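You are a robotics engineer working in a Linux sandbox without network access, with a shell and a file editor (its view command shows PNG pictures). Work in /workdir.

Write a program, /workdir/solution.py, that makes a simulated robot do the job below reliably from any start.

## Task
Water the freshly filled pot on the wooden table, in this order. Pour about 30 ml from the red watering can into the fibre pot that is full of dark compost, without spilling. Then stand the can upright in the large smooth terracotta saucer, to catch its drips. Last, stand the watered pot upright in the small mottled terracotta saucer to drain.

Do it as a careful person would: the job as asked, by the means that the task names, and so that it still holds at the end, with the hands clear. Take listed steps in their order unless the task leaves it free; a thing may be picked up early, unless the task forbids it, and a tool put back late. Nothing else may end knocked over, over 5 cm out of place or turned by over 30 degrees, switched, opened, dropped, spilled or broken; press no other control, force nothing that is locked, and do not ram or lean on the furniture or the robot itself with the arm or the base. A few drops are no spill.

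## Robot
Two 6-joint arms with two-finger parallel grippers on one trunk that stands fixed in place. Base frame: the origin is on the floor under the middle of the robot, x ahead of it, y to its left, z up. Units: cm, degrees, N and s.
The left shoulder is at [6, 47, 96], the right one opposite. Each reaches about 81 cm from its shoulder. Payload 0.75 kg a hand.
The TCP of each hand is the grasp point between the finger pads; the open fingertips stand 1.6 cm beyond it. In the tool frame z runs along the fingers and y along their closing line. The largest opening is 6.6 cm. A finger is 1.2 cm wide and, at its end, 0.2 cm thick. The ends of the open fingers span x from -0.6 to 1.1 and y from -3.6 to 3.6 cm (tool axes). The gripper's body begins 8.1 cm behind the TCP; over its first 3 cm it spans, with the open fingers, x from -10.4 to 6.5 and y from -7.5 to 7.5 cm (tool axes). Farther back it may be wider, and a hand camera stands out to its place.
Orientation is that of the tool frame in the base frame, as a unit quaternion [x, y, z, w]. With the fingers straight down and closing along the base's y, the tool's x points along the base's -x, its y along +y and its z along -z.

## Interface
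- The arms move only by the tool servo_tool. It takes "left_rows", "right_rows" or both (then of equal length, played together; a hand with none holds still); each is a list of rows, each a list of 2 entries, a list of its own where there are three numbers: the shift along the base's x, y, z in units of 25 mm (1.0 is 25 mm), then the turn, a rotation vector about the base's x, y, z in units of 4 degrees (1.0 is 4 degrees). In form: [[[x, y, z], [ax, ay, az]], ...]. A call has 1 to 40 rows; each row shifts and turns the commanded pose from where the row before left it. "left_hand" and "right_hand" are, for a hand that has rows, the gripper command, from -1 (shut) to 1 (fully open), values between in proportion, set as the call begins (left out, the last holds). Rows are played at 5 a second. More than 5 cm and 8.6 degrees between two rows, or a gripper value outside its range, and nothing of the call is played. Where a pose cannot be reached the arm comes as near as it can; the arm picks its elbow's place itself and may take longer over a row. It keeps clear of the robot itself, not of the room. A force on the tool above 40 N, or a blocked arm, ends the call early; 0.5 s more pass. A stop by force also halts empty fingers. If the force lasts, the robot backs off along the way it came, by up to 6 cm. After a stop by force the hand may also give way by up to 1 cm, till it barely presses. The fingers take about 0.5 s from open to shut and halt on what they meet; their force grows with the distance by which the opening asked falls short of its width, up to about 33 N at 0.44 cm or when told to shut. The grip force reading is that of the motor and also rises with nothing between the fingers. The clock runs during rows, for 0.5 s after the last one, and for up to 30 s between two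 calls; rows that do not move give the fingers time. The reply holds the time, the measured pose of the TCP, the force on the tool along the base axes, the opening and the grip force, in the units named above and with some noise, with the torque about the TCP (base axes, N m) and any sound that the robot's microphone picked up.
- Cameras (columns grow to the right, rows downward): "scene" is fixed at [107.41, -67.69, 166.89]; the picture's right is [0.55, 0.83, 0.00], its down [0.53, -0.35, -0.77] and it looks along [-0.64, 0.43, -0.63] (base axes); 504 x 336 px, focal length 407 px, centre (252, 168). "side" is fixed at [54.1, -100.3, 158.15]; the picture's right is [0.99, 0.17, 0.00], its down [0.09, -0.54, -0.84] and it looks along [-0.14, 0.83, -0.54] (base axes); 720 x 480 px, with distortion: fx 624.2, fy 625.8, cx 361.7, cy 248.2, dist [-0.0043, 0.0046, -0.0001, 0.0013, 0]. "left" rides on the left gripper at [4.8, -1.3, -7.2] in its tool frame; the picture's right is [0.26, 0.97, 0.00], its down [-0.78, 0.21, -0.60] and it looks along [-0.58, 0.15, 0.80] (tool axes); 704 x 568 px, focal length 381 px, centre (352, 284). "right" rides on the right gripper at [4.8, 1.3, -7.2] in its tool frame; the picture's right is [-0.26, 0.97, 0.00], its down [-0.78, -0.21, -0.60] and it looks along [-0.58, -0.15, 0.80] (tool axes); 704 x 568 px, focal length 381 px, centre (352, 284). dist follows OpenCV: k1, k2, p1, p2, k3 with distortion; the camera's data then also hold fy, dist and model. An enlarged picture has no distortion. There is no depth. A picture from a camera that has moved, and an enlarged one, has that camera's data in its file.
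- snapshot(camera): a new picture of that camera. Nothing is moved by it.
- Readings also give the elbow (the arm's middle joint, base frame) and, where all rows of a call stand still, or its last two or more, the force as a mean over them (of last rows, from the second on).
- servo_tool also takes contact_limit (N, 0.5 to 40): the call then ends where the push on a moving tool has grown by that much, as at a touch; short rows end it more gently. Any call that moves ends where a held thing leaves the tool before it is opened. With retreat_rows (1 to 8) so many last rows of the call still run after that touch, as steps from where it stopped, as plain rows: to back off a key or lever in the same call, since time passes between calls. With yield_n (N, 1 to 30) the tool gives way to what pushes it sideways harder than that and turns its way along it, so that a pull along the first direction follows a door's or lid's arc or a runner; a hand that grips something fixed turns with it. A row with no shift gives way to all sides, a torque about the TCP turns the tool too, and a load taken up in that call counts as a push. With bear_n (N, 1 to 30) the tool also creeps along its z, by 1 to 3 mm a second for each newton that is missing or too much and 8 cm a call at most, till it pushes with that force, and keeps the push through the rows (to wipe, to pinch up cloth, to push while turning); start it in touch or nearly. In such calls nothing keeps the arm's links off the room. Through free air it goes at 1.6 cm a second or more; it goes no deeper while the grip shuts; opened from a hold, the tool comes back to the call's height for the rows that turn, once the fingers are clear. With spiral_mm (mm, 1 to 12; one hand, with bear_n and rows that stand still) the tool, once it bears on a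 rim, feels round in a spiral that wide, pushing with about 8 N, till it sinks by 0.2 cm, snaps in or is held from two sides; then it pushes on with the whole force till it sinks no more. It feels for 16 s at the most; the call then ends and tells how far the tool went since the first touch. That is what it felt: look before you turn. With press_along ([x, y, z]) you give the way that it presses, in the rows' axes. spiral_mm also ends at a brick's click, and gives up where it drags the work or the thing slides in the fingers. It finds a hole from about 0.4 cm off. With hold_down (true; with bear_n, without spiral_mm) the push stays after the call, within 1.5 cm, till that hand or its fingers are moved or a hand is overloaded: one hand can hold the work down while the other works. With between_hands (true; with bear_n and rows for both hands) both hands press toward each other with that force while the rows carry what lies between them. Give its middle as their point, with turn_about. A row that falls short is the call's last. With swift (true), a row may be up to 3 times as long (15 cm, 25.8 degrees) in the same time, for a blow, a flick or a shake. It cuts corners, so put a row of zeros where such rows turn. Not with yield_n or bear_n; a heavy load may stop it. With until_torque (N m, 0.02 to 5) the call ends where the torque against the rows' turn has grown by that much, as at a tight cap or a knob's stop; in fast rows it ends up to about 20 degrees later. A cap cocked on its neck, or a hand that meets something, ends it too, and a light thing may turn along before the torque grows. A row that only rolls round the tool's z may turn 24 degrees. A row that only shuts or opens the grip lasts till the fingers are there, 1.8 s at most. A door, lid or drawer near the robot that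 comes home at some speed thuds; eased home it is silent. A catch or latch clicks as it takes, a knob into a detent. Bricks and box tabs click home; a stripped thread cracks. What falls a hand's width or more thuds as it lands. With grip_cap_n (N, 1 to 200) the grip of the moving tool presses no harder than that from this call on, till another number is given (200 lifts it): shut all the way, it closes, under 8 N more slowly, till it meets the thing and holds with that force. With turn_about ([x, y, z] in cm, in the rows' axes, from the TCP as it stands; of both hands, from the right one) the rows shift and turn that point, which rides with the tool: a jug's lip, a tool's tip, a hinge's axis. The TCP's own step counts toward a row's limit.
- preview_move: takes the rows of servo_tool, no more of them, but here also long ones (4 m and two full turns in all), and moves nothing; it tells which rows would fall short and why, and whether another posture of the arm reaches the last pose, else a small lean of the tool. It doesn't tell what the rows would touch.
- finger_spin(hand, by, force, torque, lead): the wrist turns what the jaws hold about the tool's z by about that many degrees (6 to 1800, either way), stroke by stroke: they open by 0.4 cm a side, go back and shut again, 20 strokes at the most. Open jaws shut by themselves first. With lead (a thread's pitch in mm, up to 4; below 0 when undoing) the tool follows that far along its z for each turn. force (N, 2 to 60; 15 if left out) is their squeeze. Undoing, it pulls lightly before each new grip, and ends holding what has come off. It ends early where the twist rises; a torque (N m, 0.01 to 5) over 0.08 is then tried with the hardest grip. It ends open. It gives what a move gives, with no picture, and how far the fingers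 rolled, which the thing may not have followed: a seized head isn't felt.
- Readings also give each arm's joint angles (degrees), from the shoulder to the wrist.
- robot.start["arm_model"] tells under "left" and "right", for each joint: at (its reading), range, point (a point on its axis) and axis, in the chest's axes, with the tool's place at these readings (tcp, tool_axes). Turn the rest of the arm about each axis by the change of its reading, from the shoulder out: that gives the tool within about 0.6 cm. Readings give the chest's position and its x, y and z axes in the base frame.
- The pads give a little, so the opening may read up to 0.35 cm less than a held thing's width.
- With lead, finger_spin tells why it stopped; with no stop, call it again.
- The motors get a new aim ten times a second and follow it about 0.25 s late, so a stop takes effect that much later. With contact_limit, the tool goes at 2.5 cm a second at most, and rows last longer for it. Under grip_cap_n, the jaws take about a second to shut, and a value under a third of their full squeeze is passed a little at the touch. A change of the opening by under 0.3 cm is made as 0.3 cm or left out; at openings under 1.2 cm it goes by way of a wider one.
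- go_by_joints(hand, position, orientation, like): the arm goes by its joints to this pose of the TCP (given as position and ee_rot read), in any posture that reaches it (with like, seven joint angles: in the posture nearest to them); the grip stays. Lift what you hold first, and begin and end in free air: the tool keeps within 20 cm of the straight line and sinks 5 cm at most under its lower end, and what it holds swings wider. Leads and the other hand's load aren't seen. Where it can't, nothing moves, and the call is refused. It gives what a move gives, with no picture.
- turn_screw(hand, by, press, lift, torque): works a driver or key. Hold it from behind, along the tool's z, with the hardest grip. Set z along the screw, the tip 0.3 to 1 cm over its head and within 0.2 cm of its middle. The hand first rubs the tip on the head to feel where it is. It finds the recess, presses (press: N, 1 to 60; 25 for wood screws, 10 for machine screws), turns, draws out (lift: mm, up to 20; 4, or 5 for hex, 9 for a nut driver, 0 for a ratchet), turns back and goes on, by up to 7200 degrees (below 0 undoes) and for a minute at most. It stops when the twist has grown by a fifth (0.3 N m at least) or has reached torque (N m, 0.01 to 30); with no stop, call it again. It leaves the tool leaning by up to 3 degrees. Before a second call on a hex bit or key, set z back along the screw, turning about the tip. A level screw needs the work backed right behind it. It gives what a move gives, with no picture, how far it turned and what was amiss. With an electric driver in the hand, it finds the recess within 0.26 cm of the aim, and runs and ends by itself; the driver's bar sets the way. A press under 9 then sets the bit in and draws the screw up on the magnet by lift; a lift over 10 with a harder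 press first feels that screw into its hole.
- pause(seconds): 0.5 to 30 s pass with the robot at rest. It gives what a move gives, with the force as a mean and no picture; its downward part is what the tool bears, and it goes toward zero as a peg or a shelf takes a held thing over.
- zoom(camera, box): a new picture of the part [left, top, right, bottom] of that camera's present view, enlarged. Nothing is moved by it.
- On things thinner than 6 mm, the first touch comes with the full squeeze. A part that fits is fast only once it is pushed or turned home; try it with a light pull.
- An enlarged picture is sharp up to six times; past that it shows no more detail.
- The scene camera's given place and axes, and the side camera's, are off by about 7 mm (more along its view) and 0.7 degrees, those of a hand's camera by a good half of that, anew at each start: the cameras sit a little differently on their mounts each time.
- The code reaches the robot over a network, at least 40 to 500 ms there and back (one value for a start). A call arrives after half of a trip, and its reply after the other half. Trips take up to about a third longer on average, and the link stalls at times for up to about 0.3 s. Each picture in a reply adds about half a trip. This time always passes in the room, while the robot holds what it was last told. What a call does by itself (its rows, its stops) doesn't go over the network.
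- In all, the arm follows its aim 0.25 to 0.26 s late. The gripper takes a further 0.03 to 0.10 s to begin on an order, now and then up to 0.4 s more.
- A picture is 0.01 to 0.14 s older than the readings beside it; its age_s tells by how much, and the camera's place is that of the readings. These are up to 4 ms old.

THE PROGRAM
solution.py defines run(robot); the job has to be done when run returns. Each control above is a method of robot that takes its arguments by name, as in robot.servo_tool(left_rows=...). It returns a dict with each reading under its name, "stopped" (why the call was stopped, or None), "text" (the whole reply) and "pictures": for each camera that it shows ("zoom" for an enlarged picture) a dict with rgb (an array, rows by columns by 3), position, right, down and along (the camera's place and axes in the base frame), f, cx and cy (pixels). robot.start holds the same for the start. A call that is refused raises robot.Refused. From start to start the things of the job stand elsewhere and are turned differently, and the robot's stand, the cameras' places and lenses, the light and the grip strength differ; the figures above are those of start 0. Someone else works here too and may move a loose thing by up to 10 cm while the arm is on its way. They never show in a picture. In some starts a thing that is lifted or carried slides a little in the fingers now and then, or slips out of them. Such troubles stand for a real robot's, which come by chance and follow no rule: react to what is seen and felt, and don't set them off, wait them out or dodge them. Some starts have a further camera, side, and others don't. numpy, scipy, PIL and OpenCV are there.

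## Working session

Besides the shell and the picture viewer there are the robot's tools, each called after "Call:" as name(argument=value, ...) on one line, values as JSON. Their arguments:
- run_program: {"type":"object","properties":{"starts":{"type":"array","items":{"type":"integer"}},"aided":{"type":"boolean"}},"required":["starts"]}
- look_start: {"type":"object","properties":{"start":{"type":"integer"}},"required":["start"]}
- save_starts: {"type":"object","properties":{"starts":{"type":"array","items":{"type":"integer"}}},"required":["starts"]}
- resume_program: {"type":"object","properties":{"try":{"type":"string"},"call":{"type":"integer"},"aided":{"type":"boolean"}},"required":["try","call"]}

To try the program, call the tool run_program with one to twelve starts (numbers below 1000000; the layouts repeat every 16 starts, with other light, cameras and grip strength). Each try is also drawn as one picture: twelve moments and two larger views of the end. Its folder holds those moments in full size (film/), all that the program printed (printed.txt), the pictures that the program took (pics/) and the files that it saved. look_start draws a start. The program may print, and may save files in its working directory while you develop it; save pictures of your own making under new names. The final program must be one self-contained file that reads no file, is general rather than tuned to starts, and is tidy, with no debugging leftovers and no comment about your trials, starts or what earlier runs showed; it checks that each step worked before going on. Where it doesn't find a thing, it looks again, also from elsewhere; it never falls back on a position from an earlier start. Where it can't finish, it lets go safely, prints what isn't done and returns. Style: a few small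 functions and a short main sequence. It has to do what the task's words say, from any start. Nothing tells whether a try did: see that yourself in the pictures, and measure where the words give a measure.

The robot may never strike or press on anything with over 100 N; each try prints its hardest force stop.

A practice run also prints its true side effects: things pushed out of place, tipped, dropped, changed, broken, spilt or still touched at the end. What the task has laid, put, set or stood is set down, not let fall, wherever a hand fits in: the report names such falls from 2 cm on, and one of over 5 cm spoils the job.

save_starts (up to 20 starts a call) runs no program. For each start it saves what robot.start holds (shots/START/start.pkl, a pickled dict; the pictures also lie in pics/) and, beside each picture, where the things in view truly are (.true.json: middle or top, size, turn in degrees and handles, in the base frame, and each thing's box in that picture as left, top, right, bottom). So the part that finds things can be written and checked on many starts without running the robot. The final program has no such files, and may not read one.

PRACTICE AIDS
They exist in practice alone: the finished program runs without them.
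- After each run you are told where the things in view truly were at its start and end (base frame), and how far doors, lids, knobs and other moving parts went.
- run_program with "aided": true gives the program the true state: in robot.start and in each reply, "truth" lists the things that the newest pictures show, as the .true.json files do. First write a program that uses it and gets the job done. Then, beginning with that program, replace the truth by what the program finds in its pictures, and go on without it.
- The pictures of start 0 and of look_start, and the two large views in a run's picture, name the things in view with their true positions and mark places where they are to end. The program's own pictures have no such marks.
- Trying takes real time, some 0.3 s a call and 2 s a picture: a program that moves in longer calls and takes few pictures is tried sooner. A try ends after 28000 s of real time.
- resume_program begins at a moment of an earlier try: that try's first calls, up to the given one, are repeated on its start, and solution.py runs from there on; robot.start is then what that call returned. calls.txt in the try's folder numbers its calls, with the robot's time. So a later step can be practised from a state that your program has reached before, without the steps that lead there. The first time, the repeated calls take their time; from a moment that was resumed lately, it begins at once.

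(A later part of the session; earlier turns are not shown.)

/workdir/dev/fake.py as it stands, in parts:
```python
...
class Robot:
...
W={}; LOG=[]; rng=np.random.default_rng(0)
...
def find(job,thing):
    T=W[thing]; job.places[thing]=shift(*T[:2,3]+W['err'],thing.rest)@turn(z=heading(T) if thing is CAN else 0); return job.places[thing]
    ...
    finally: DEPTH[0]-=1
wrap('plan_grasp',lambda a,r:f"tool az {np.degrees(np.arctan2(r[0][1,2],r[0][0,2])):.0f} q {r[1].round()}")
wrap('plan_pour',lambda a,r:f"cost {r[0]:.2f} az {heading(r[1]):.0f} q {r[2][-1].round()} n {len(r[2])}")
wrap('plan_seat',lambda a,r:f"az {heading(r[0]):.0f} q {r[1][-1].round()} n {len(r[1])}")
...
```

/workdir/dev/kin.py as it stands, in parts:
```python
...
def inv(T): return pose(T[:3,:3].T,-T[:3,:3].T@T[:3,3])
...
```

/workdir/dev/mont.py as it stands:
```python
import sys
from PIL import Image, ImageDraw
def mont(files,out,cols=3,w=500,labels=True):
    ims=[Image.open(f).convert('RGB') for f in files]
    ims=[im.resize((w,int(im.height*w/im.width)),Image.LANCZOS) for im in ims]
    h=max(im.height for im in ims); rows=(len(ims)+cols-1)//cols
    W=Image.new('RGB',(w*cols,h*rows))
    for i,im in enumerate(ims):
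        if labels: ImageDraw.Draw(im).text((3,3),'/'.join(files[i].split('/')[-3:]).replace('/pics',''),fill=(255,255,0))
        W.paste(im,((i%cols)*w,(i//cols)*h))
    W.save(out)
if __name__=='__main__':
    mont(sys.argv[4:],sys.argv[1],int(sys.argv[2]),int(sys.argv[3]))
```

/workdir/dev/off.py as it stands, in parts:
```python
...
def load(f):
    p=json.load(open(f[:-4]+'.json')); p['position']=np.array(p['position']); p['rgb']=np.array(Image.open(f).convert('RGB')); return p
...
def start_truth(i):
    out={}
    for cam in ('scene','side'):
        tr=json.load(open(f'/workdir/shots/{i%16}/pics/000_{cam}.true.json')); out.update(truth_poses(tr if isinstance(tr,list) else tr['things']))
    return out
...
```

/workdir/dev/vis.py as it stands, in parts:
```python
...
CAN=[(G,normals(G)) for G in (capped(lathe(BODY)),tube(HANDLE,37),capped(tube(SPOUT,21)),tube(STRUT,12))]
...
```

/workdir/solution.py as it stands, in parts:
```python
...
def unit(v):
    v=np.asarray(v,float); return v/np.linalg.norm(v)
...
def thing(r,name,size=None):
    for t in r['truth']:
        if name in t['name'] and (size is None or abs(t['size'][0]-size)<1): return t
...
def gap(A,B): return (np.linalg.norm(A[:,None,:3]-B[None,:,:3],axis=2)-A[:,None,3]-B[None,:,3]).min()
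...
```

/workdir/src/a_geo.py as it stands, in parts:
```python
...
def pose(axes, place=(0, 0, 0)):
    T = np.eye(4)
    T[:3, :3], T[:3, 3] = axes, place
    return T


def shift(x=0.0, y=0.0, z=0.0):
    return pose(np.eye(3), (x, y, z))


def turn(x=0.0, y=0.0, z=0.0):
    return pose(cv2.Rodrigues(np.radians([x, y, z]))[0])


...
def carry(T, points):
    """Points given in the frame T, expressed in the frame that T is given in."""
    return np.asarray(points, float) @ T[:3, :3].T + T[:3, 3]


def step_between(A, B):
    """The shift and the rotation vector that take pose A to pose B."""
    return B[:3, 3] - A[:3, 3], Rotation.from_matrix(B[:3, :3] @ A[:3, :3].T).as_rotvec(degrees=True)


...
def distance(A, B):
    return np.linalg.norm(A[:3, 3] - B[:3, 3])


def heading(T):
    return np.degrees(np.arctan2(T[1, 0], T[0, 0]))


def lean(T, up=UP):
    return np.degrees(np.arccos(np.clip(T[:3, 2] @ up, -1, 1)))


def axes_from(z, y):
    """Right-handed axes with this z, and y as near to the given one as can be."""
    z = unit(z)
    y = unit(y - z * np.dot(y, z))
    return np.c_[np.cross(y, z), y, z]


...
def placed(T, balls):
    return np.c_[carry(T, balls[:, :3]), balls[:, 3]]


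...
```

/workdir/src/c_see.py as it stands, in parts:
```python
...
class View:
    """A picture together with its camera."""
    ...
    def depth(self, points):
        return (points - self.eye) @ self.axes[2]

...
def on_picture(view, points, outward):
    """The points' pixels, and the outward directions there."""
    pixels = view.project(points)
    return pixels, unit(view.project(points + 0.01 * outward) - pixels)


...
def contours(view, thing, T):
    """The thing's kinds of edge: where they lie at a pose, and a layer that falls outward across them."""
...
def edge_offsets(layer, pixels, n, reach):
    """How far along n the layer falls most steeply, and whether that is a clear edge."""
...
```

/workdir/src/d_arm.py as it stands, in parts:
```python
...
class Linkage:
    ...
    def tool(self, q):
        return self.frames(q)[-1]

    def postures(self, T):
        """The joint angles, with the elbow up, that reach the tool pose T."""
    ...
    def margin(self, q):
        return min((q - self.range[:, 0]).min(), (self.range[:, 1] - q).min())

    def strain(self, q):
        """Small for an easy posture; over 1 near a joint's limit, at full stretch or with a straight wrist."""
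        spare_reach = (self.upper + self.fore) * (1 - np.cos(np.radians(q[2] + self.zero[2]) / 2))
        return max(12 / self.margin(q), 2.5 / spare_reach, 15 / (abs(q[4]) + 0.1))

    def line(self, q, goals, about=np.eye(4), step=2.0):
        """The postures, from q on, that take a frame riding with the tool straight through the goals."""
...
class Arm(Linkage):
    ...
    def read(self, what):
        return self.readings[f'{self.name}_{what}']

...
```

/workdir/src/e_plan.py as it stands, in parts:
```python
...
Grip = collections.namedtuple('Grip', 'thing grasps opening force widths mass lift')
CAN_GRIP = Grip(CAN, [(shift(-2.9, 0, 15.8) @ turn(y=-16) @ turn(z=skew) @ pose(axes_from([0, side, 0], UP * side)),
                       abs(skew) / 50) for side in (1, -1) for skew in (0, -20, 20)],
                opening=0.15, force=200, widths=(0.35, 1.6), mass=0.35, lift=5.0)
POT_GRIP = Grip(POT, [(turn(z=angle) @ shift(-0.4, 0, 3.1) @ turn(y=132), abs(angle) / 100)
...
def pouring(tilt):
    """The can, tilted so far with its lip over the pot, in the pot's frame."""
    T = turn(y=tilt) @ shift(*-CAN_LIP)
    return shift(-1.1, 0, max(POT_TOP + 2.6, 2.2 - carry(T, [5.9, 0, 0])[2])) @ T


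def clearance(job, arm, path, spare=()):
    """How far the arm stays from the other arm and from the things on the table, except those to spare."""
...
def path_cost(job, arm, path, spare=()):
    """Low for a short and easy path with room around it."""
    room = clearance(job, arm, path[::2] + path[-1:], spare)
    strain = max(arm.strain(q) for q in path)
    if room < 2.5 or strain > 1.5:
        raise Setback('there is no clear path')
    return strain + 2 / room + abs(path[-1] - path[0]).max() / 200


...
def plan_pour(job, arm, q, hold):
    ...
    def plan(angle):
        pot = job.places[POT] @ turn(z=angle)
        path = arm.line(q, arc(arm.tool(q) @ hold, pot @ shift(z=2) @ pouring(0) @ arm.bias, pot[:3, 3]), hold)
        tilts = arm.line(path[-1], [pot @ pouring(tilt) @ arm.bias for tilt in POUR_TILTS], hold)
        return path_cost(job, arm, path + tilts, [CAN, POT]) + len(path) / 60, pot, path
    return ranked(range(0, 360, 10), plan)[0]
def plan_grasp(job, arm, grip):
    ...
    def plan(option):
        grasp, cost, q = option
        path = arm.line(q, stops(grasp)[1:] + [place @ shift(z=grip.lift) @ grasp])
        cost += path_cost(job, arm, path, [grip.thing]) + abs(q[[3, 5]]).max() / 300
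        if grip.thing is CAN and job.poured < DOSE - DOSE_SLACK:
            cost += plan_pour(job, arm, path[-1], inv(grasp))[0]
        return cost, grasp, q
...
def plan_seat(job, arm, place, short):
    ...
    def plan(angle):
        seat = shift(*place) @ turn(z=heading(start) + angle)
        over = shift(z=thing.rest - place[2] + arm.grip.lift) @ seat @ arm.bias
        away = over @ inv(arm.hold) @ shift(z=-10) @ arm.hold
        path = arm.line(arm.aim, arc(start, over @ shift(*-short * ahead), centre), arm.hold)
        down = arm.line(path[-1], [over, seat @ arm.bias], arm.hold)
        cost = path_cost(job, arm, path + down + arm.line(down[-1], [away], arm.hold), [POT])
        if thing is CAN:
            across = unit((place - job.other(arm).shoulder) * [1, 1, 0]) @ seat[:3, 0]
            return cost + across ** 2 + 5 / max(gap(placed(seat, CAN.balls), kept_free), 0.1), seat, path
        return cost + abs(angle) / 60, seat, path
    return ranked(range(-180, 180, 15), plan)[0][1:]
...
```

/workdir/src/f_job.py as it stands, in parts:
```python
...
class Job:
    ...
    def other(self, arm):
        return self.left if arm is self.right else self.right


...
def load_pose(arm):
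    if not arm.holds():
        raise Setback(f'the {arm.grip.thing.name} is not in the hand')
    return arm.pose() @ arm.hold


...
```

```bash
cd /workdir; python3 - <<'E'
p='/workdir/src/e_plan.py'; s=open(p).read()
a=s.index("CAN_GRIP = "); b=s.index("                opening=0.15")
s=s[:a]+"""CAN_GRIP = Grip(CAN, [(shift(-2.9, 0, 15.8) @ turn(y=-16) @ turn(z=skew) @ pose(axes_from([0, side, 0], UP * flip)),
                       abs(skew) / 50 + 0.2 * (flip != side))
                      for side in (1, -1) for flip in (1, -1) for skew in (0, -20, 20)],
"""+s[b:]
open(p,'w').write(s)
p='/workdir/dev/fake.py'; s=open(p).read()
s=s.replace("""q {r[1].round()}")\nwrap('plan_pour'""","""flip {r[0][0,0]>0} q {r[1].round()}")\nwrap('plan_pour'""")
open(p,'w').write(s)
E
python3 dev/fake.py "range(16)" v | grep -v "^Done\|calls"
```

```text
0
    plan_grasp 1.3s tool az -90 flip False q [ 55.  31.  84. -95.  80.  41.]
    plan_pour 0.2s cost 0.94 az 100 q [  43.   35.   76. -119.   38.   51.] n 8
    plan_view 1.7s 8 q [-30.  11.  75. -42.  48. -89.] eye [10. 12. 30.] d 34 gap 7.5
    plan_seat 0.2s az 55 q [ 52.  12. 115. -92.  88.  53.] n 14
    plan_view 2.2s 8 q [-61.  14.  82.  10.  36.  50.] eye [20. 29. 20.] d 41 gap 6.2
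    plan_grasp 0.1s tool az 0 flip False q [-52.  20.  80.  46.  55. -71.]
    plan_seat 0.2s az 15 q [-37.  18. 105.  62.  41. -95.] n 11
1
    plan_grasp 1.4s tool az 90 flip False q [ 62.  10. 118.  58. -56.  32.]
    plan_pour 0.1s cost 1.85 az -30 q [ 74.  41.  64.  44. -21.  32.] n 26
    plan_view 1.5s 8 q [-22.  14.  54. 160. -90.   6.] eye [ 2. 13. 27.] d 30 gap 7.6
    plan_seat 0.2s az -15 q [ 21.  -4. 137. -63. -65. 115.] n 26
    plan_view 1.6s 8 q [-34.  39.  48. -56.  88.  10.] eye [-5. 30. 20.] d 36 gap 17.5
    plan_grasp 0.1s tool az 0 flip False q [-64.  10.  95.  50.  61. -84.]
    plan_seat 0.1s az 15 q [ -43.    8.  120.   66.   44. -105.] n 11
2
    plan_grasp 1.3s tool az -90 flip False q [ 21.   6. 125.  24. -43. -92.]
    plan_pour 0.1s cost 0.99 az 110 q [ 29.  22.  99.  17. -31. -88.] n 9
    plan_view 0.6s 8 q [ -50.   22.   60.   -8.   40. -129.] eye [10. 12. 30.] d 34 gap 7.6
    plan_seat 0.1s az 155 q [ 13.   7. 123. -64. -62. -31.] n 12
    plan_view 1.1s 8 q [-47.  24.  68. -16.  47. 130.] eye [  8. -26.  20.] d 34 gap 13.8
    plan_grasp 0.0s tool az -15 flip False q [-59.  25.  73.  41.  52. -61.]
    plan_seat 0.1s az 15 q [-42.  21. 100.  60.  35. -86.] n 11
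3
    plan_grasp 1.0s tool az 90 flip False q [ 52.  13. 114.  65. -61.  28.]
    plan_pour 0.1s cost 2.08 az -40 q [ 65.  48.  51.  59. -18.  17.] n 28
    plan_view 0.7s 8 q [ -20.    9.   64.  -31.   74. -154.] eye [-11.  10.  24.] d 28 gap 5.8
    plan_seat 0.2s az -100 q [ 53.  11. 117.  72. -69.  25.] n 28
    plan_view 0.9s 8 q [-72.   5.  96.  13.  28. -69.] eye [-21. -33.  20.] d 44 gap 7.9
    plan_grasp 0.1s tool az -15 flip False q [-51.  19.  82.  39.  44. -56.]
    plan_seat 0.1s az 30 q [-39.  25.  94.  58.  45. -91.] n 11
4
    plan_grasp 1.3s tool az 90 flip False q [ 57.   8. 122.  68. -65.  29.]
    plan_pour 0.2s cost 1.64 az -40 q [ 69.  41.  65.  52. -25.  25.] n 28
    plan_view 0.8s 8 q [ -19.   18.   40.  -28.   93. -166.] eye [-10.  15.  28.] d 34 gap 10.8
    plan_seat 0.2s az -10 q [ 13.   4. 127. -74. -73. 121.] n 26
    plan_view 1.5s 8 q [-39.  19.  77. -52.  62.  18.] eye [-12.  29.  21.] d 38 gap 18.2
    plan_grasp 0.1s tool az 0 flip False q [-62.  26.  71.  47.  65. -76.]
    plan_seat 0.1s az 0 q [-35.  18. 105.  62.  29. -83.] n 11
5
    plan_grasp 1.1s tool az 90 flip False q [ 53.   7. 123.  52. -54.  37.]
    plan_pour 0.1s cost 1.58 az -40 q [ 70.  43.  62.  56. -24.  21.] n 27
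    plan_view 0.8s 8 q [ -18.   16.   43.  -28.   92. -165.] eye [-10.  15.  28.] d 34 gap 10.8
    plan_seat 0.2s az -10 q [ 25.   7. 122. -66. -64. 119.] n 20
    plan_view 1.8s 8 q [-28.  33.  58. -55.  86.  17.] eye [-5. 30. 20.] d 36 gap 17.5
    plan_grasp 0.1s tool az 0 flip False q [-62.  24.  74.  47.  64. -77.]
    plan_seat 0.1s az 0 q [-42.  13. 113.  67.  32. -94.] n 11
6
    plan_grasp 1.1s tool az 90 flip False q [ 45.   9. 120.  58. -57.  33.]
    plan_pour 0.1s cost 1.67 az -50 q [ 64.  51.  47.  73. -25.   3.] n 29
    plan_view 0.5s 4 q [-27.  22.  43. -13.  84. 163.] eye [-13.   9.  21.] d 26 gap 4.9
    plan_seat 0.2s az -125 q [ 46.  17. 108.  85. -83.  19.] n 32
    plan_view 0.9s 8 q [-47.  22.  77. -54.  48.  -0.] eye [-21. -33.  20.] d 44 gap 8.1
    plan_grasp 0.0s tool az -30 flip False q [-47.  23.  76.  21.  36. -29.]
    plan_seat 0.1s az 30 q [-37.  30.  85.  51.  35. -72.] n 11
7
    plan_grasp 1.0s tool az 90 flip False q [ 63.  16. 109.  74. -68.  23.]
    plan_pour 0.1s cost 2.08 az -20 q [ 66.  36.  73. -12. -20.  85.] n 25
    plan_view 1.0s 8 q [-22.  18.  48. 163. -88.  -2.] eye [ 2. 13. 27.] d 30 gap 8.4
    plan_seat 0.1s az -5 q [ 19.   6. 124. -74. -72. 121.] n 22
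    plan_view 1.8s 8 q [-35.  32.  42. -45.  92. -10.] eye [-5. 28. 28.] d 40 gap 17.6
    plan_grasp 0.1s tool az 0 flip False q [-59.  14.  89.  48.  58. -79.]
    plan_seat 0.1s az 15 q [-32.  19. 103.  62.  38. -91.] n 11
8
    plan_grasp 1.3s tool az 90 flip False q [ 68.  12. 116.  76. -73.  24.]
    plan_pour 0.1s cost 1.76 az -40 q [ 76.  51.  46.  75. -27.   0.] n 28
    plan_view 1.0s 8 q [ -18.   12.   56.  -30.   86. -152.] eye [-3. 13. 28.] d 31 gap 8.0
    plan_seat 0.1s az 5 q [ 29.  13. 115. -75. -71. 124.] n 22
    plan_view 2.3s 8 q [-33.   5.  83. -43.  77.  -4.] eye [-5. 28. 28.] d 40 gap 17.6
    plan_grasp 0.1s tool az 0 flip False q [-64.  13.  92.  50.  62. -84.]
    plan_seat 0.1s az 15 q [ -42.   13.  112.   64.   44. -102.] n 10
9
    plan_grasp 0.6s tool az -90 flip False q [ -6.  33.  81. -87. -83.  -8.]
    plan_pour 0.1s cost 1.02 az 140 q [ 21.  43.  60. -67. -32. -11.] n 8
    plan_view 0.6s 8 q [ -24.   30.   39.  -39.   59. -150.] eye [ 10. -16.  35.] d 40 gap 18.0
    plan_seat 0.1s az 140 q [-12.  -3. 136. -70. -70. -31.] n 21
    plan_view 0.5s 8 q [-41.  41.  41. -43.  63. 134.] eye [ 17. -35.  19.] d 43 gap 23.3
    plan_grasp 0.0s tool az -15 flip False q [-60.  22.  78.  43.  51. -64.]
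    plan_seat 0.1s az 15 q [-46.  18. 106.  63.  37. -92.] n 12
10
    plan_grasp 0.9s tool az 90 flip False q [ 52.  13. 113.  65. -60.  28.]
    plan_pour 0.1s cost 2.13 az -40 q [ 65.  48.  51.  58. -18.  18.] n 28
    plan_view 0.6s 8 q [ -20.   10.   62.  -31.   74. -154.] eye [-11.  10.  24.] d 28 gap 5.7
    plan_seat 0.2s az -100 q [ 56.  17. 108.  76. -71.  21.] n 26
    plan_view 1.1s 8 q [-69.  -2. 105.   9.  26. -64.] eye [-21. -33.  20.] d 44 gap 7.8
    plan_grasp 0.1s tool az -15 flip False q [-51.  20.  81.  39.  45. -56.]
    plan_seat 0.1s az 15 q [-35.  18. 106.  62.  29. -84.] n 12
11
    plan_grasp 1.3s tool az -90 flip False q [ 66.  12. 115. -97.  81.  54.]
    plan_pour 0.1s cost 0.78 az 100 q [  51.   23.   96. -119.   49.   57.] n 8
    plan_view 1.2s 8 q [-42.  21.  47. -17.  87. -21.] eye [10. 13. 26.] d 31 gap 5.1
    plan_seat 0.1s az 70 q [ 70.  10. 119. -90.  90.  55.] n 11
    plan_view 1.6s 8 q [ -95.   -3.  105. -114.  -42.   22.] eye [ 8. 36. 25.] d 44 gap 6.5
    plan_grasp 0.1s tool az 0 flip False q [-64.  11.  94.  50.  61. -84.]
    plan_seat 0.1s az 15 q [ -42.   11.  116.   65.   44. -103.] n 10
12
    plan_grasp 1.3s tool az 90 flip False q [ 59.  10. 118.  69. -66.  27.]
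    plan_pour 0.2s cost 1.71 az -40 q [ 70.  46.  57.  60. -23.  16.] n 29
    plan_view 0.8s 8 q [ -16.   16.   42.  -29.   93. -164.] eye [-10.  15.  28.] d 34 gap 10.8
    plan_seat 0.2s az -10 q [ 17.   6. 125. -72. -70. 120.] n 25
    plan_view 1.7s 8 q [-32.  41.  44. -55.  87.   9.] eye [-5. 30. 20.] d 36 gap 17.5
    plan_grasp 0.1s tool az 0 flip False q [-61.  23.  76.  47.  63. -77.]
    plan_seat 0.1s az 15 q [ -45.   16.  108.   62.   47. -101.] n 11
13
    plan_grasp 1.0s tool az 90 flip False q [ 54.  14. 112.  67. -62.  26.]
    plan_pour 0.1s cost 2.15 az -40 q [ 66.  52.  45.  69. -18.   6.] n 30
    plan_view 0.7s 8 q [ -18.    7.   67.  -32.   74. -152.] eye [-11.  10.  24.] d 28 gap 5.7
    plan_seat 0.2s az -100 q [ 55.  17. 107.  75. -70.  21.] n 26
    plan_view 1.1s 8 q [-68.  -1. 103.   7.  26. -61.] eye [-21. -33.  20.] d 44 gap 7.9
    plan_grasp 0.1s tool az 0 flip False q [-57.  26.  72.  45.  61. -72.]
    plan_seat 0.1s az 0 q [-35.  16. 108.  64.  29. -86.] n 12
14
    plan_grasp 1.1s tool az 90 flip False q [ 46.   9. 120.  58. -57.  33.]
    plan_pour 0.1s cost 1.76 az -50 q [ 64.  51.  46.  75. -25.   1.] n 30
    plan_view 0.6s 3 q [-27.  20.  46. -13.  83. 163.] eye [-13.   9.  21.] d 26 gap 5.0
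    plan_seat 0.2s az -110 q [ 48.  11. 117.  76. -73.  24.] n 31
    plan_view 0.8s 8 q [-62.  11.  90. -25.  28. -30.] eye [-21. -33.  20.] d 44 gap 8.2
    plan_grasp 0.0s tool az -30 flip False q [-47.  22.  77.  21.  36. -29.]
    plan_seat 0.1s az 30 q [-37.  25.  94.  56.  33. -78.] n 12
15
    plan_grasp 1.0s tool az -90 flip False q [ 14.   7. 123. -15. -41. -63.]
    plan_pour 0.1s cost 1.49 az 120 q [ 32.  35.  76.   5. -21. -79.] n 10
    plan_view 0.7s 8 q [ -48.   12.   73.    3.   35. -143.] eye [10. 12. 30.] d 34 gap 7.6
    plan_seat 0.1s az 150 q [  4.   1. 131. -66. -66. -31.] n 15
    plan_view 0.9s 8 q [-50.  39.  42. -15.  60. 126.] eye [  8. -26.  20.] d 34 gap 13.8
    plan_grasp 0.1s tool az 0 flip False q [-59.  22.  77.  47.  61. -75.]
    plan_seat 0.1s az 15 q [-40.  19. 103.  61.  44. -96.] n 12
```

```bash
cd /workdir; cat > dev/t17.py <<'E'
__name__='x'; exec(open('dev/fake.py').read())
for i in eval(sys.argv[1]):
    r=Robot(); r.start=pickle.load(open(f'shots/{i}/start.pkl','rb'))
    W.clear(); W.update(start_truth(i)); W.update(calls=0,jumps=0,V=250,err=np.zeros(2))
    job=Job(r); find(job,POT); C=find(job,CAN); arm=job.right; job.left.aim=job.left.parked
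    for g,c in CAN_GRIP.grasps[:6:3]:
      hold=inv(g)
      for q in arm.postures(shift(z=5)@C@g):
        print(i,'grasp',c,q.round())
        for angle in range(-90,180,10):
          pot = job.places[POT] @ turn(z=angle)
          try:
            path = arm.line(q, arc(arm.tool(q) @ hold, pot @ shift(z=2) @ pouring(0) @ arm.bias, pot[:3, 3]), hold)
            tilts = arm.line(path[-1], [pot @ pouring(tilt) @ arm.bias for tilt in POUR_TILTS], hold)
            print('  ',angle,len(path),'room %.1f'%clearance(job,arm,path+tilts,[CAN,POT]),'strain %.2f'%max(map(arm.strain,path+tilts)),path[-1].round(),tilts[-1].round())
          except Setback as e: pass
E
python3 dev/t17.py "[3,7,6]"
```

```text
3 grasp 0.0 [  39.   28.   89. -120.   46. -157.]
   -40 28 room 14.5 strain 1.31 [  65.   48.   52. -123.   18. -162.] [  58.   43.   55. -134.   11. -110.]
3 grasp 0.0 [ 39.  28.  89.  60. -46.  23.]
   -40 28 room 14.5 strain 1.31 [ 65.  48.  52.  57. -18.  18.] [ 58.  43.  55.  46. -11.  70.]
   -30 27 room 16.3 strain 1.06 [ 62.  38.  70.   5. -18.  69.] [ 55.  37.  66. -23. -14. 138.]
   -20 24 room 19.1 strain 1.37 [ 57.  32.  81. -30. -26. 101.] [ 50.  33.  73. -53. -25. 166.]
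3 grasp 0.2 [  39.   28.   89. -120.   46.   23.]
   -40 28 room 14.5 strain 1.31 [  65.   48.   52. -123.   18.   18.] [  58.   43.   55. -134.   11.   70.]
3 grasp 0.2 [  39.   28.   89.   60.  -46. -157.]
   -40 28 room 14.5 strain 1.31 [  65.   48.   52.   57.  -18. -162.] [  58.   43.   55.   46.  -11. -110.]
   -30 27 room 16.3 strain 1.06 [  62.   38.   70.    5.  -18. -111.] [ 55.  37.  66. -23. -14. -42.]
   -20 24 room 19.1 strain 0.59 [ 57.  32.  81. -30. -26. -79.] [ 50.  33.  73. -53. -25. -14.]
   -10 22 room 22.3 strain 0.53 [ 52.  28.  88. -51. -38. -62.] [ 45.  32.  75. -67. -38.  -2.]
   0 21 room 25.8 strain 0.52 [ 46.  26.  91. -65. -51. -52.] [ 40.  33.  73. -77. -52.   5.]
   10 22 room 28.7 strain 0.51 [ 39.  27.  89. -76. -64. -46.] [ 36.  36.  68. -84. -65.  11.]
   20 24 room 30.9 strain 0.52 [ 34.  31.  83. -84. -78. -41.] [ 32.  42.  57. -88. -78.  17.]
   30 26 room 33.1 strain 1.53 [ 29.  37.  73. -90. -91. -35.] [ 29.  52.  38. -90. -91.  26.]
7 grasp 0.0 [  48.   28.   89. -113.   53. -161.]
   -30 27 room 11.9 strain 1.70 [  69.   44.   59. -146.   16. -139.] [  62.   41.   59. -168.   10.  -76.]
7 grasp 0.0 [ 48.  28.  89.  67. -53.  19.]
   -40 28 room 9.8 strain 2.67 [ 71.  59.  31.  90. -21. -16.] [ 65.  50.  43.  82. -15.  35.]
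   -30 27 room 11.9 strain 1.47 [ 69.  44.  59.  34. -16.  41.] [ 62.  41.  59.  12. -10. 104.]
   -20 24 room 14.8 strain 0.82 [ 65.  36.  74. -14. -21.  87.] [ 58.  36.  68. -41. -18. 156.]
7 grasp 0.2 [  48.   28.   89. -113.   53.   19.]
   -40 28 room 9.8 strain 2.67 [ 71.  59.  31. -90.  21. -16.] [ 65.  50.  43. -98.  15.  35.]
   -30 27 room 11.9 strain 1.70 [  69.   44.   59. -146.   16.   41.] [  62.   41.   59. -168.   10.  104.]
7 grasp 0.2 [  48.   28.   89.   67.  -53. -161.]
   -30 27 room 11.9 strain 1.47 [  69.   44.   59.   34.  -16. -139.] [ 62.  41.  59.  12. -10. -76.]
   -20 24 room 14.8 strain 0.82 [ 65.  36.  74. -14. -21. -93.] [ 58.  36.  68. -41. -18. -24.]
   -10 23 room 18.0 strain 0.71 [ 60.  30.  84. -41. -31. -69.] [ 53.  33.  73. -61. -31.  -7.]
   0 21 room 20.4 strain 0.67 [ 54.  28.  89. -58. -43. -56.] [ 49.  33.  73. -73. -44.   2.]
   10 22 room 22.6 strain 0.63 [ 48.  27.  89. -71. -56. -49.] [ 44.  35.  70. -80. -57.   9.]
   20 24 room 24.8 strain 0.64 [ 42.  29.  86. -80. -70. -43.] [ 40.  39.  62. -86. -71.  14.]
   30 26 room 27.0 strain 0.81 [ 37.  34.  78. -87. -84. -38.] [ 36.  47.  48. -89. -84.  21.]
6 grasp 0.0 [  34.   24.   97. -128.   44. -149.]
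   -40 28 room 18.3 strain 0.91 [  62.   38.   71. -145.   22. -139.] [  55.   34.   72. -161.   16.  -82.]
6 grasp 0.0 [ 34.  24.  97.  52. -44.  31.]
   -50 31 room 17.2 strain 0.72 [ 65.  49.  51.  71. -26.   5.] [ 58.  41.  59.  63. -21.  55.]
   -40 28 room 18.3 strain 0.91 [ 62.  38.  71.  35. -22.  41.] [ 55.  34.  72.  19. -16.  98.]
   -30 27 room 20.5 strain 0.72 [ 59.  30.  84.  -3. -25.  77.] [ 51.  29.  80. -26. -21. 140.]
   -20 24 room 23.5 strain 0.97 [ 54.  25.  93. -31. -32. 101.] [ 46.  26.  85. -51. -31. 163.]
6 grasp 0.2 [  34.   24.   97. -128.   44.   31.]
   -50 31 room 17.2 strain 0.72 [  65.   49.   51. -109.   26.    5.] [  58.   41.   59. -117.   21.   55.]
   -40 28 room 18.3 strain 0.91 [  62.   38.   71. -145.   22.   41.] [  55.   34.   72. -161.   16.   98.]
6 grasp 0.2 [  34.   24.   97.   52.  -44. -149.]
   -40 28 room 18.3 strain 0.91 [  62.   38.   71.   35.  -22. -139.] [ 55.  34.  72.  19. -16. -82.]
   -30 27 room 20.5 strain 0.72 [  59.   30.   84.   -3.  -25. -103.] [ 51.  29.  80. -26. -21. -40.]
   -20 24 room 23.5 strain 0.48 [ 54.  25.  93. -31. -32. -79.] [ 46.  26.  85. -51. -31. -17.]
   -10 23 room 26.8 strain 0.41 [ 48.  22.  99. -51. -43. -64.] [ 41.  26.  86. -66. -44.  -6.]
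   0 21 room 30.4 strain 0.39 [ 41.  21. 100. -66. -56. -54.] [ 36.  27.  83. -76. -57.   2.]
   10 22 room 33.2 strain 0.38 [ 34.  23.  97. -77. -69. -48.] [ 31.  31.  77. -83. -70.   7.]
   20 24 room 35.5 strain 0.54 [ 28.  26.  91. -86. -83. -43.] [ 27.  36.  67. -88. -83.  12.]
   30 26 room 37.7 strain 1.28 [ 24.  32.  80. -92. -96. -39.] [ 25.  45.  52. -91. -95.  19.]
```

```bash
cd /workdir; python3 - <<'E'
p='/workdir/src/e_plan.py'; s=open(p).read()
s=s.replace("    return strain + 2 / room + abs(path[-1] - path[0]).max() / 200\n","    return strain ** 2 + 2 / room + len(path) / 40\n")
s=s.replace("[CAN, POT]) + len(path) / 60, pot, path","[CAN, POT]), pot, path")
s=s.replace("[grip.thing]) + abs(q[[3, 5]]).max() / 300","[grip.thing]) + abs(q[3]) / 500")
s=s.replace("0.2 * (flip != side)","0.1 * (flip != side)")
open(p,'w').write(s)
p='/workdir/src/d_arm.py'; s=open(p).read()
s=s.replace("return max(12 / self.margin(q), 2.5 / spare_reach, 15 / (abs(q[4]) + 0.1))","return max(10 / self.margin(q), 2.5 / spare_reach, 20 / (abs(q[4]) + 0.1))")
open(p,'w').write(s)
E
python3 dev/fake.py "range(16)" v | grep -v "^Done\|calls" | awk '{printf "%s%s", $0, (/^[0-9]/||/plan_/)?"\n":"\n"}' | cut -c1-110 | awk 'BEGIN{n=0} /^[0-9]/{n=0} {n++; if(n<=6) print}'
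```

```text
0
    plan_grasp 0.7s tool az -90 flip False q [ 55.  31.  84. -95.  80.  41.]
    plan_pour 0.1s cost 0.79 az 100 q [  43.   35.   76. -119.   38.   51.] n 8
    plan_view 0.9s 8 q [-30.  11.  75. -42.  48. -89.] eye [10. 12. 30.] d 34 gap 7.5
    plan_seat 0.1s az 55 q [ 52.  12. 115. -92.  88.  53.] n 14
    plan_view 1.1s 8 q [-61.  14.  82.  10.  36.  50.] eye [20. 29. 20.] d 41 gap 6.2
1
    plan_grasp 1.1s tool az 90 flip True q [  62.   10.  118.   58.  -56. -148.]
    plan_pour 0.1s cost 1.08 az 10 q [ 54.  22.  98. -64. -53. -55.] n 20
    plan_view 1.5s 8 q [-20.  13.  70. -52.  94. -67.] eye [ 1. 11. 25.] d 28 gap 8.8
    plan_seat 0.1s az -5 q [ 17.   1. 132. -75. -74. -60.] n 17
    plan_view 1.8s 8 q [-39.  28.  50. -44.  86. -11.] eye [-5. 28. 28.] d 40 gap 17.6
2
    plan_grasp 1.2s tool az -90 flip False q [ 21.   6. 125.  24. -43. -92.]
    plan_pour 0.1s cost 1.00 az 110 q [ 29.  22.  99.  17. -31. -88.] n 9
    plan_view 0.7s 8 q [ -50.   22.   60.   -8.   40. -129.] eye [10. 12. 30.] d 34 gap 7.6
    plan_seat 0.1s az 170 q [ 10.  14. 112. -78. -74. -22.] n 16
    plan_view 1.4s 8 q [-57.  16.  83.  12.  34.  98.] eye [  8. -26.  20.] d 34 gap 13.9
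3
    plan_grasp 1.1s tool az 90 flip True q [  52.   13.  114.   65.  -61. -152.]
    plan_pour 0.1s cost 1.14 az 0 q [ 46.  26.  91. -64. -50. -53.] n 22
    plan_view 0.9s 8 q [-37.  14.  57.  -1.  69. 158.] eye [-2. 12. 26.] d 29 gap 5.3
    plan_seat 0.1s az -15 q [  6.   7. 123. -76. -74. -58.] n 18
    plan_view 0.9s 8 q [-37.  40.  41. -50.  75.  10.] eye [-12.  29.  21.] d 38 gap 18.3
4
    plan_grasp 1.2s tool az 90 flip True q [  57.    8.  122.   68.  -65. -151.]
    plan_pour 0.2s cost 1.11 az 10 q [ 43.  20. 102. -71. -62. -52.] n 21
    plan_view 1.2s 8 q [-25.  33.  38. -52.  97. -79.] eye [ 1. 11. 25.] d 28 gap 8.1
    plan_seat 0.1s az -20 q [ 18.  -0. 133. -63. -63. -65.] n 15
    plan_view 1.2s 8 q [-34.  32.  56. -53.  78.  20.] eye [-12.  29.  21.] d 38 gap 18.2
5
    plan_grasp 1.1s tool az 90 flip True q [  53.    7.  123.   52.  -54. -143.]
    plan_pour 0.2s cost 1.09 az 0 q [ 51.  21. 101. -57. -48. -60.] n 20
    plan_view 1.1s 8 q [-38.  17.  49.   1.  84. 144.] eye [ 2. 13. 27.] d 30 gap 8.4
    plan_seat 0.1s az 0 q [ 22.  12. 116. -76. -73. -56.] n 12
    plan_view 2.0s 8 q [-33.  21.  59. -44.  85.  -6.] eye [-5. 28. 28.] d 40 gap 17.6
6
    plan_grasp 1.1s tool az 90 flip True q [  45.    9.  120.   58.  -57. -147.]
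    plan_pour 0.2s cost 1.11 az 0 q [ 40.  22.  97. -67. -56. -53.] n 21
    plan_view 0.7s 8 q [-42.  22.  43.   3.  72. 138.] eye [-4. 14. 27.] d 30 gap 7.3
    plan_seat 0.1s az -105 q [  44.    6.  124.   68.  -67. -151.] n 24
    plan_view 0.7s 8 q [-68.  17.  81.  -2.  29. -54.] eye [-21. -33.  20.] d 44 gap 5.4
7
    plan_grasp 0.9s tool az 90 flip True q [  63.   16.  109.   74.  -68. -157.]
    plan_pour 0.2s cost 1.19 az 0 q [ 56.  28.  88. -57. -42. -57.] n 22
    plan_view 1.2s 8 q [-37.  21.  47.   7.  97. 128.] eye [ 3. 11. 24.] d 27 gap 6.8
    plan_seat 0.1s az 0 q [ 17.   9. 120. -79. -77. -56.] n 18
    plan_view 2.1s 8 q [-37.  24.  55. -43.  84. -10.] eye [-5. 28. 28.] d 40 gap 17.6
8
    plan_grasp 1.3s tool az 90 flip False q [ 68.  12. 116.  76. -73.  24.]
    plan_pour 0.1s cost 1.50 az -10 q [ 65.  26.  92. -29. -31. 100.] n 22
    plan_view 1.2s 8 q [-40.  20.  47.   7. 103. 127.] eye [ 3. 11. 24.] d 27 gap 6.3
    plan_seat 0.1s az 5 q [ 29.  13. 115. -75. -71. 124.] n 16
    plan_view 2.4s 8 q [-33.   5.  83. -43.  77.  -4.] eye [-5. 28. 28.] d 40 gap 17.6
9
    plan_grasp 0.6s tool az -90 flip False q [ -6.  33.  81. -87. -83.  -8.]
    plan_pour 0.1s cost 1.03 az 110 q [ 31.  20. 101.  20. -33. -91.] n 12
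    plan_view 0.7s 8 q [ -50.   18.   65.   -8.   38. -130.] eye [10. 12. 30.] d 34 gap 7.5
    plan_seat 0.1s az 140 q [-12.  -3. 136. -70. -70. -31.] n 14
    plan_view 0.6s 8 q [-41.  41.  41. -43.  63. 134.] eye [ 17. -35.  19.] d 43 gap 23.3
10
    plan_grasp 1.2s tool az 90 flip True q [  52.   13.  113.   65.  -60. -152.]
    plan_pour 0.1s cost 1.14 az 0 q [ 46.  26.  91. -65. -50. -52.] n 21
    plan_view 0.9s 8 q [-37.  15.  56.  -1.  69. 158.] eye [-2. 12. 26.] d 29 gap 5.3
    plan_seat 0.1s az -15 q [ 14.   9. 121. -71. -68. -59.] n 17
    plan_view 1.2s 8 q [-31.  40.  40. -57.  73. -91.] eye [-4. 26. 29.] d 39 gap 19.1
11
    plan_grasp 1.2s tool az -90 flip False q [ 66.  12. 115. -97.  81.  54.]
    plan_pour 0.1s cost 0.60 az 90 q [  58.   24.   96. -107.   62.   49.] n 8
    plan_view 1.4s 8 q [-42.  -1.  93. -47.  31. -93.] eye [ 6. 13. 28.] d 31 gap 5.0
    plan_seat 0.1s az 60 q [ 70.  15. 111. -84.  98.  52.] n 8
    plan_view 1.7s 8 q [-75.  -7. 108.  35.  38.  20.] eye [20. 29. 20.] d 41 gap 6.4
12
    plan_grasp 1.3s tool az 90 flip True q [  59.   10.  118.   69.  -66. -153.]
    plan_pour 0.2s cost 1.14 az 10 q [ 45.  22.  98. -71. -60. -51.] n 22
    plan_view 1.2s 8 q [-23.  30.  43. -52.  97. -76.] eye [ 1. 11. 25.] d 28 gap 8.1
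    plan_seat 0.1s az -5 q [ 15.   8. 121. -77. -75. -57.] n 14
    plan_view 1.7s 8 q [-33.  32.  59. -54.  78.  13.] eye [-5. 30. 20.] d 36 gap 17.4
13
    plan_grasp 1.0s tool az 90 flip True q [  54.   14.  112.   67.  -62. -154.]
    plan_pour 0.1s cost 1.15 az 0 q [ 48.  27.  89. -63. -48. -53.] n 22
    plan_view 0.9s 8 q [-36.  11.  62.  -2.  67. 159.] eye [-2. 12. 26.] d 29 gap 5.2
    plan_seat 0.1s az -15 q [ 13.  10. 119. -72. -69. -58.] n 17
    plan_view 1.1s 8 q [-33.  36.  49. -52.  77.  15.] eye [-12.  29.  21.] d 38 gap 18.2
14
    plan_grasp 1.0s tool az 90 flip True q [  46.    9.  120.   58.  -57. -147.]
    plan_pour 0.1s cost 1.09 az 0 q [ 41.  23.  97. -67. -55. -53.] n 21
    plan_view 0.7s 8 q [-41.  25.  40.   2.  75. 155.] eye [-2. 12. 26.] d 29 gap 6.1
    plan_seat 0.1s az -30 q [  2.   1. 131. -67. -67. -63.] n 19
    plan_view 0.6s 8 q [-51.  23.  63.  -7.  46. 110.] eye [-19.  30.  24.] d 43 gap 20.7
15
    plan_grasp 0.9s tool az -71 flip True q [ -1.  19. 113. -52. -62. 142.]
    plan_pour 0.1s cost 0.84 az 70 q [ 57.  22. 102.  66. -68.  56.] n 13
    plan_view 1.1s 8 q [-29.  21.  61. -59.  71. -67.] eye [ 6. 13. 28.] d 31 gap 8.2
    plan_seat 0.1s az 70 q [ 50.  -4. 143.  55. -69.  72.] n 8
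    plan_view 1.0s 8 q [-72.   9.  93.   4.  22. -92.] eye [13. 31. 22.] d 40 gap 12.6
```

```bash
cd /workdir; python3 - <<'E'
p='/workdir/src/e_plan.py'; s=open(p).read()
s=s.replace("""            across = unit((place - job.other(arm).shoulder) * [1, 1, 0]) @ seat[:3, 0]
            return cost + across ** 2 + 5 / max(gap(placed(seat, CAN.balls), kept_free), 0.1), seat, path
""","""            facing = unit((job.other(arm).shoulder - place) * [1, 1, 0]) @ seat[:3, :3] @ ahead
            return cost - facing + 5 / max(gap(placed(seat, CAN.balls), kept_free), 0.1), seat, path
""")
open(p,'w').write(s)
E
cat > dev/dbg.py <<'E'


# ---- development logging
import pickle, time, traceback
np.set_printoptions(suppress=True, linewidth=200, precision=2)
_N = [0]; _J = []
def _show(T): return f"{T[:3,3].round(2)} ypr {Rotation.from_matrix(T[:3,:3]).as_euler('ZYX',degrees=True).round(1)}"
def _now(): return '%6.1f' % _J[-1].left.readings['time'] if _J else ''
def _wrap(name, after, owner=None):
    f = getattr(owner, name) if owner else globals()[name]
    def g(*a, **k):
        try: r = f(*a, **k)
        except Setback as e:
            if name not in ('line',): print(_now(), name, 'FAILS', e)
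            raise
        t = after(r, *a, **k)
        if t: print(_now(), name, t)
        return r
    setattr(owner, name, g) if owner else globals().__setitem__(name, g)
_wrap('__init__', lambda r, job, robot: _J.append(job), Job)
_last = {}
_fit = fit
def fit(view, thing, guess, slack):
    T, sc = _fit(view, thing, guess, slack); _last.update(T=T, sc=sc); _last.setdefault('all', []).append(round(float(sc), 2)); return T, sc
_V = View.__init__
def _vinit(self, picture):
    _V(self, picture); self.n = _N[0]; _N[0] += 1
    self.raw = picture
View.__init__ = _vinit
_locate = locate
_LOG = []
def locate(view, thing, guess, *a, **k):
    _last['all'] = []
    try: return _locate(view, thing, guess, *a, **k)
    finally:
        T = _last['T']; print(_now(), f'  see#{view.n} {thing.name[:7]}', _show(T), _last['all'], 'off %.1f d %.0f' % (distance(T, guess), view.depth(T[:3, 3])))
        _LOG.append((view.n, thing.name, guess, T, view.eye)); pickle.dump(_LOG, open('log.pkl', 'wb'))
        if not hasattr(view, 'im'):
            view.im = np.array(view.raw['rgb'])[..., ::-1].copy()
            cv2.imwrite(f'v{view.n:03d}_raw.png', view.im); pickle.dump({k: v for k, v in view.raw.items() if k != 'rgb'}, open(f'v{view.n:03d}.pkl', 'wb'))
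        try:
            for where, layer in contours(view, thing, T):
                X, o = where(T); u, n = on_picture(view, X, o); d, ok = edge_offsets(layer, u, n, 3)
                for p, good in zip(u, ok & (abs(d) < 1.5)): cv2.circle(view.im, tuple(int(c) for c in np.clip(p - .5, -99, 999).round()), 1, (255, 255, 0) if good else (255, 0, 255), -1)
        except Exception: pass
        cv2.imwrite(f'v{view.n:03d}.jpg', view.im)
_find = find
def find(job, thing):
    _last['all'] = []; r = _find(job, thing); print(_now(), 'find', thing.name, r[:2, 3], '%.0f' % heading(r), _last['all']); return r
_wrap('plan_grasp', lambda r, job, arm, grip: f'{_show(r[0])} q {r[1].round()}')
_wrap('plan_seat', lambda r, *a: f'{_show(r[0])} q {r[1][-1].round()}')
_wrap('watch', lambda r, job, arm, pts, frame, *a: f'{arm.aim.round()} eye {carry(inv(frame), (arm.pose() @ arm.camera)[:3, 3]).round()}')
_wrap('pick', lambda r, job, arm, grip: f"width {arm.read('grip_width')} force {arm.read('grasp_force')} tool in thing {_show(inv(arm.hold))} bias {_show(arm.bias)} mount {arm.mount_error} {arm.mount_score:.2f}")
_wrap('gauge', lambda r, s, *a: f'V {r[0]:.1f} up {r[1].round(3)} lip {carry(inv(s.aim(r[1])) @ load_pose(s.arm), CAN_LIP)} tilt {lean(s.load, r[1]):.1f}')
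_wrap('burst', lambda r, arm, pot, v, head, sec: f'V {v:.1f} head {head} s {sec:.2f} poured~ {_J[-1].poured:.1f}')
_wrap('bring', lambda r, job, arm, goal: f'err {np.concatenate(step_between(goal, load_pose(arm)))} width {arm.read("grip_width")}')
_wrap('set_down', lambda r, arm, seat: _show(seat))
_wrap('aim', lambda r, s, *a: None if s.target is POT else 'load in target ' + _show(inv(r) @ load_pose(s.arm)), Sighting)
_run = run
def run(robot):
    t = time.process_time()
    try: _run(robot)
    except Exception: traceback.print_exc(file=__import__('sys').stdout)
    print(_now(), 'cpu %.0f' % (time.process_time() - t), 'views', _N[0])
E
cat > mk.sh <<'E'
#!/bin/sh
cd /workdir; cat src/*.py > solution.py; [ "$1" = final ] || cat dev/dbg.py >> solution.py; python3 -m py_compile solution.py
E
chmod +x mk.sh; ./mk.sh; python3 dev/fake.py "range(16)" | grep -v calls; wc -l src/*
```

```text
0 Done: 30 ml poured, and the can and the pot stand in their saucers.
1 Done: 30 ml poured, and the can and the pot stand in their saucers.
2 Done: 30 ml poured, and the can and the pot stand in their saucers.
3 Done: 30 ml poured, and the can and the pot stand in their saucers.
4 Done: 30 ml poured, and the can and the pot stand in their saucers.
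5 Done: 30 ml poured, and the can and the pot stand in their saucers.
6 Done: 30 ml poured, and the can and the pot stand in their saucers.
7 Done: 30 ml poured, and the can and the pot stand in their saucers.
8 Done: 30 ml poured, and the can and the pot stand in their saucers.
9 Done: 30 ml poured, and the can and the pot stand in their saucers.
10 Done: 30 ml poured, and the can and the pot stand in their saucers.
11 Done: 30 ml poured, and the can and the pot stand in their saucers.
12 Done: 30 ml poured, and the can and the pot stand in their saucers.
13 Done: 30 ml poured, and the can and the pot stand in their saucers.
14 Done: 30 ml poured, and the can and the pot stand in their saucers.
15 Done: 30 ml poured, and the can and the pot stand in their saucers.
  102 src/a_geo.py
   86 src/b_things.py
  263 src/c_see.py
  202 src/d_arm.py
  163 src/e_plan.py
  325 src/f_job.py
 1141 total
```

Call:
run_program(starts=[3])

```text
start 3: the program ran to its end; ended at 191 s after 160 calls; force stops 0; side effects: none; picture: runs/018_start3/film.png
truly, at the start (base frame, cm): small watering can middle [62.0, -25.3, 93.3], turned 90.0 degrees; filled fibre pot middle [58.7, 5.4, 89.5], turned 136.0 degrees; plant saucer middle [46.9, -25.2, 86.4], turned 77.0 degrees; plant saucer middle [61.5, 24.6, 86.0], turned 8.0 degrees; plant mister trigger middle [47.3, -89.5, 103.0], turned to -0.0 degrees (shut 0.0, open 20.0); wooden plant label middle [47.9, 19.6, 85.7], turned 165.0 degrees; wooden plant label middle [48.0, 19.6, 85.5], turned 165.0 degrees; wooden plant label middle [47.9, 19.6, 85.3], turned 165.0 degrees; wooden plant label middle [47.9, 19.6, 85.1], turned 166.0 degrees; plant mister middle [50.0, -88.0, 96.2], turned 30.0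 degrees; wooden pot tamper middle [47.0, 35.0, 88.3], turned 90.0 degrees; bamboo tray middle [61.6, 5.4, 86.1], turned 92.0 degrees
truly, at the end (base frame, cm): small watering can middle [62.0, -25.3, 93.3], turned 90.0 degrees; filled fibre pot middle [58.7, 5.4, 89.5], turned 136.0 degrees; plant saucer middle [46.9, -25.2, 86.4], turned 77.0 degrees; plant saucer middle [61.5, 24.6, 86.0], turned 8.0 degrees; wooden pot tamper middle [47.0, 35.0, 88.3], turned 90.0 degrees; empty fibre pot middle [47.5, 45.0, 87.9], turned 150.0 degrees; kitchen roll middle [51.0, 61.0, 96.5], turned 90.0 degrees; wooden plant label middle [47.9, 19.6, 85.7], turned 165.0 degrees; wooden plant label middle [48.0, 19.6, 85.5], turned 165.0 degrees; wooden plant label middle [47.9, 19.6, 85.3], turned 165.0 degrees; wooden plant label middle [47.9, 19.6, 85.1], turned 166.0 degrees; lid middle [61.5, 52.5, 90.6], turned 90.0 degrees; jar of coriander seed middle [61.5, 52.5, 87.9], turned 90.0 degrees
truly, parts that move: plant mister trigger turns from 0 (shut) to 20 (open) degrees: -0 at the start, -0 to -0 on the way, -0 at the end
ing can does not show where it should
Setback: the watering can does not show where it should.
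  75.3 find filled pot [58.16  5.03] 0 [0.72, 0.0, 0.0]
  75.3 find watering can [ 61.41 -21.65] -90 [0.99, 0.64, 0.42]
  75.3 plan_grasp [-2.9  0.  15.8] ypr [  0. -16. -90.] q [  51.   12.  115.   64.  -60. -152.]
  85.7   see#32 waterin [ 61.74 -23.49  84.7 ] ypr [-93.    0.2  -0.8] [0.97, 0.97, 0.97] off 1.9 d 16
  88.0   see#33 waterin [ 61.77 -23.51  84.9 ] ypr [-91.8  -0.1  -1.7] [0.99, 0.99, 1.0] off 0.2 d 16
  91.3   see#34 waterin [ 61.81 -23.01  84.93] ypr [-92.9   0.4  -1.4] [1.0, 1.0, 1.0] off 0.5 d 12
  98.9   see#35 waterin [ 61.81 -23.01  84.93] ypr [-92.9   0.4  -1.4] [0.0, 0.0, 0.0] off 0.0 d 6
  98.9 pick FAILS the watering can does not show where it should
Setback: the watering can does not show where it should.
 114.2 find filled pot [58.15  4.97] 0 [0.75, 0.15, 0.0]
 114.2 find watering can [ 61.41 -21.62] -90 [0.99, 0.63, 0.3]
 114.2 plan_grasp [-2.9  0.  15.8] ypr [  0. -16. -90.] q [  51.   12.  115.   64.  -60. -152.]
 123.7   see#44 waterin [ 61.76 -23.46  84.7 ] ypr [-93.2   0.2  -0.7] [0.97, 0.99, 0.97] off 1.9 d 16
 126.9   see#45 waterin [ 61.67 -23.55  84.94] ypr [-91.9  -0.3  -2.1] [1.0, 1.0, 0.99] off 0.3 d 15
 130.1   see#46 waterin [ 61.8  -22.98  84.92] ypr [-93.    0.4  -1.5] [1.0, 1.0, 1.0] off 0.6 d 12
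 137.7   see#47 waterin [ 61.8  -22.98  84.92] ypr [-93.    0.4  -1.5] [0.0, 0.0, 0.0] off 0.0 d 7
 137.7 pick FAILS the watering can does not show where it should
Setback: the watering can does not show where it should.
 153.0 find filled pot [58.16  5.04] 0 [0.75, 0.16, 0.0]
 153.0 find watering can [ 61.41 -21.63] -90 [0.99, 0.62, 0.35]
 153.0 plan_grasp [-2.9  0.  15.8] ypr [  0. -16. -90.] q [  51.   12.  115.   64.  -60. -152.]
 163.5   see#56 waterin [ 61.76 -23.48  84.69] ypr [-93.1   0.3  -0.6] [0.99, 0.99, 0.99] off 1.9 d 16
 166.7   see#57 waterin [ 61.75 -23.59  84.96] ypr [-91.5  -0.4  -2. ] [0.99, 0.99, 0.99] off 0.3 d 15
 170.0   see#58 waterin [ 61.81 -22.94  84.92] ypr [-93.1   0.5  -1.3] [1.0, 1.0, 1.0] off 0.7 d 11
 175.6   see#59 waterin [ 61.81 -22.94  84.92] ypr [-93.1   0.5  -1.3] [0.0, 0.0, 0.0] off 0.0 d 7
 175.6 pick FAILS the watering can does not show where it should
Setback: the watering can does not show where it should.
Not done, as the watering can does not show where it should: watering the pot, standing the can in the large saucer, standing the pot in the small saucer.
 190.9 cpu 17 views 60
```

```bash
cd /workdir; ls runs/018_start3 | head -20 | tr '\n' ' '; python3 dev/mont.py my/a.png 4 400 runs/018_start3/v008.jpg runs/018_start3/v009.jpg runs/018_start3/v010.jpg runs/018_start3/v011.jpg; sed -n 1,30p runs/018_start3/calls.txt | tr '\n' ';'
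```

```text
calls.txt film film.png log.pkl pics printed.txt solution.py v009.jpg v009.pkl v009_raw.png v010.jpg v010.pkl v010_raw.png v011.jpg v011.pkl v011_raw.png v012.jpg v012.pkl v012_raw.png v020.jpg 1 0.2 s snapshot;2 0.3 s zoom;3 0.5 s zoom;4 0.6 s snapshot;5 0.9 s zoom;6 1.0 s zoom;7 1.2 s zoom;8 2.4 s go_by_joints;9 3.6 s go_by_joints;10 7.3 s go_by_joints;11 8.8 s go_by_joints;12 10.3 s go_by_joints;13 11.7 s go_by_joints;14 13.1 s go_by_joints;15 13.2 s snapshot;16 15.4 s servo_tool;17 16.4 s servo_tool;18 16.5 s snapshot;19 18.7 s servo_tool;20 18.8 s snapshot;21 21.5 s servo_tool;22 23.5 s servo_tool;23 23.5 s snapshot;24 24.8 s pause;25 27.0 s servo_tool;26 30.2 s servo_tool;27 32.6 s servo_tool;28 34.2 s go_by_joints;29 35.7 s go_by_joints;30 37.2 s go_by_joints;Traceback (most recent call last):
  File "/workdir/dev/mont.py", line 13, in <module>
    mont(sys.argv[4:],sys.argv[1],int(sys.argv[2]),int(sys.argv[3]))
    ~~~~^^^^^^^^^^^^^^^^^^^^^^^^^^^^^^^^^^^^^^^^^^^^^^^^^^^^^^^^^^^^
  File "/workdir/dev/mont.py", line 4, in mont
    ims=[Image.open(f).convert('RGB') for f in files]
         ~~~~~~~~~~^^^
    fp = builtins.open(filename, "rb")
FileNotFoundError: [Errno 2] No such file or directory: 'runs/018_start3/v008.jpg'
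```

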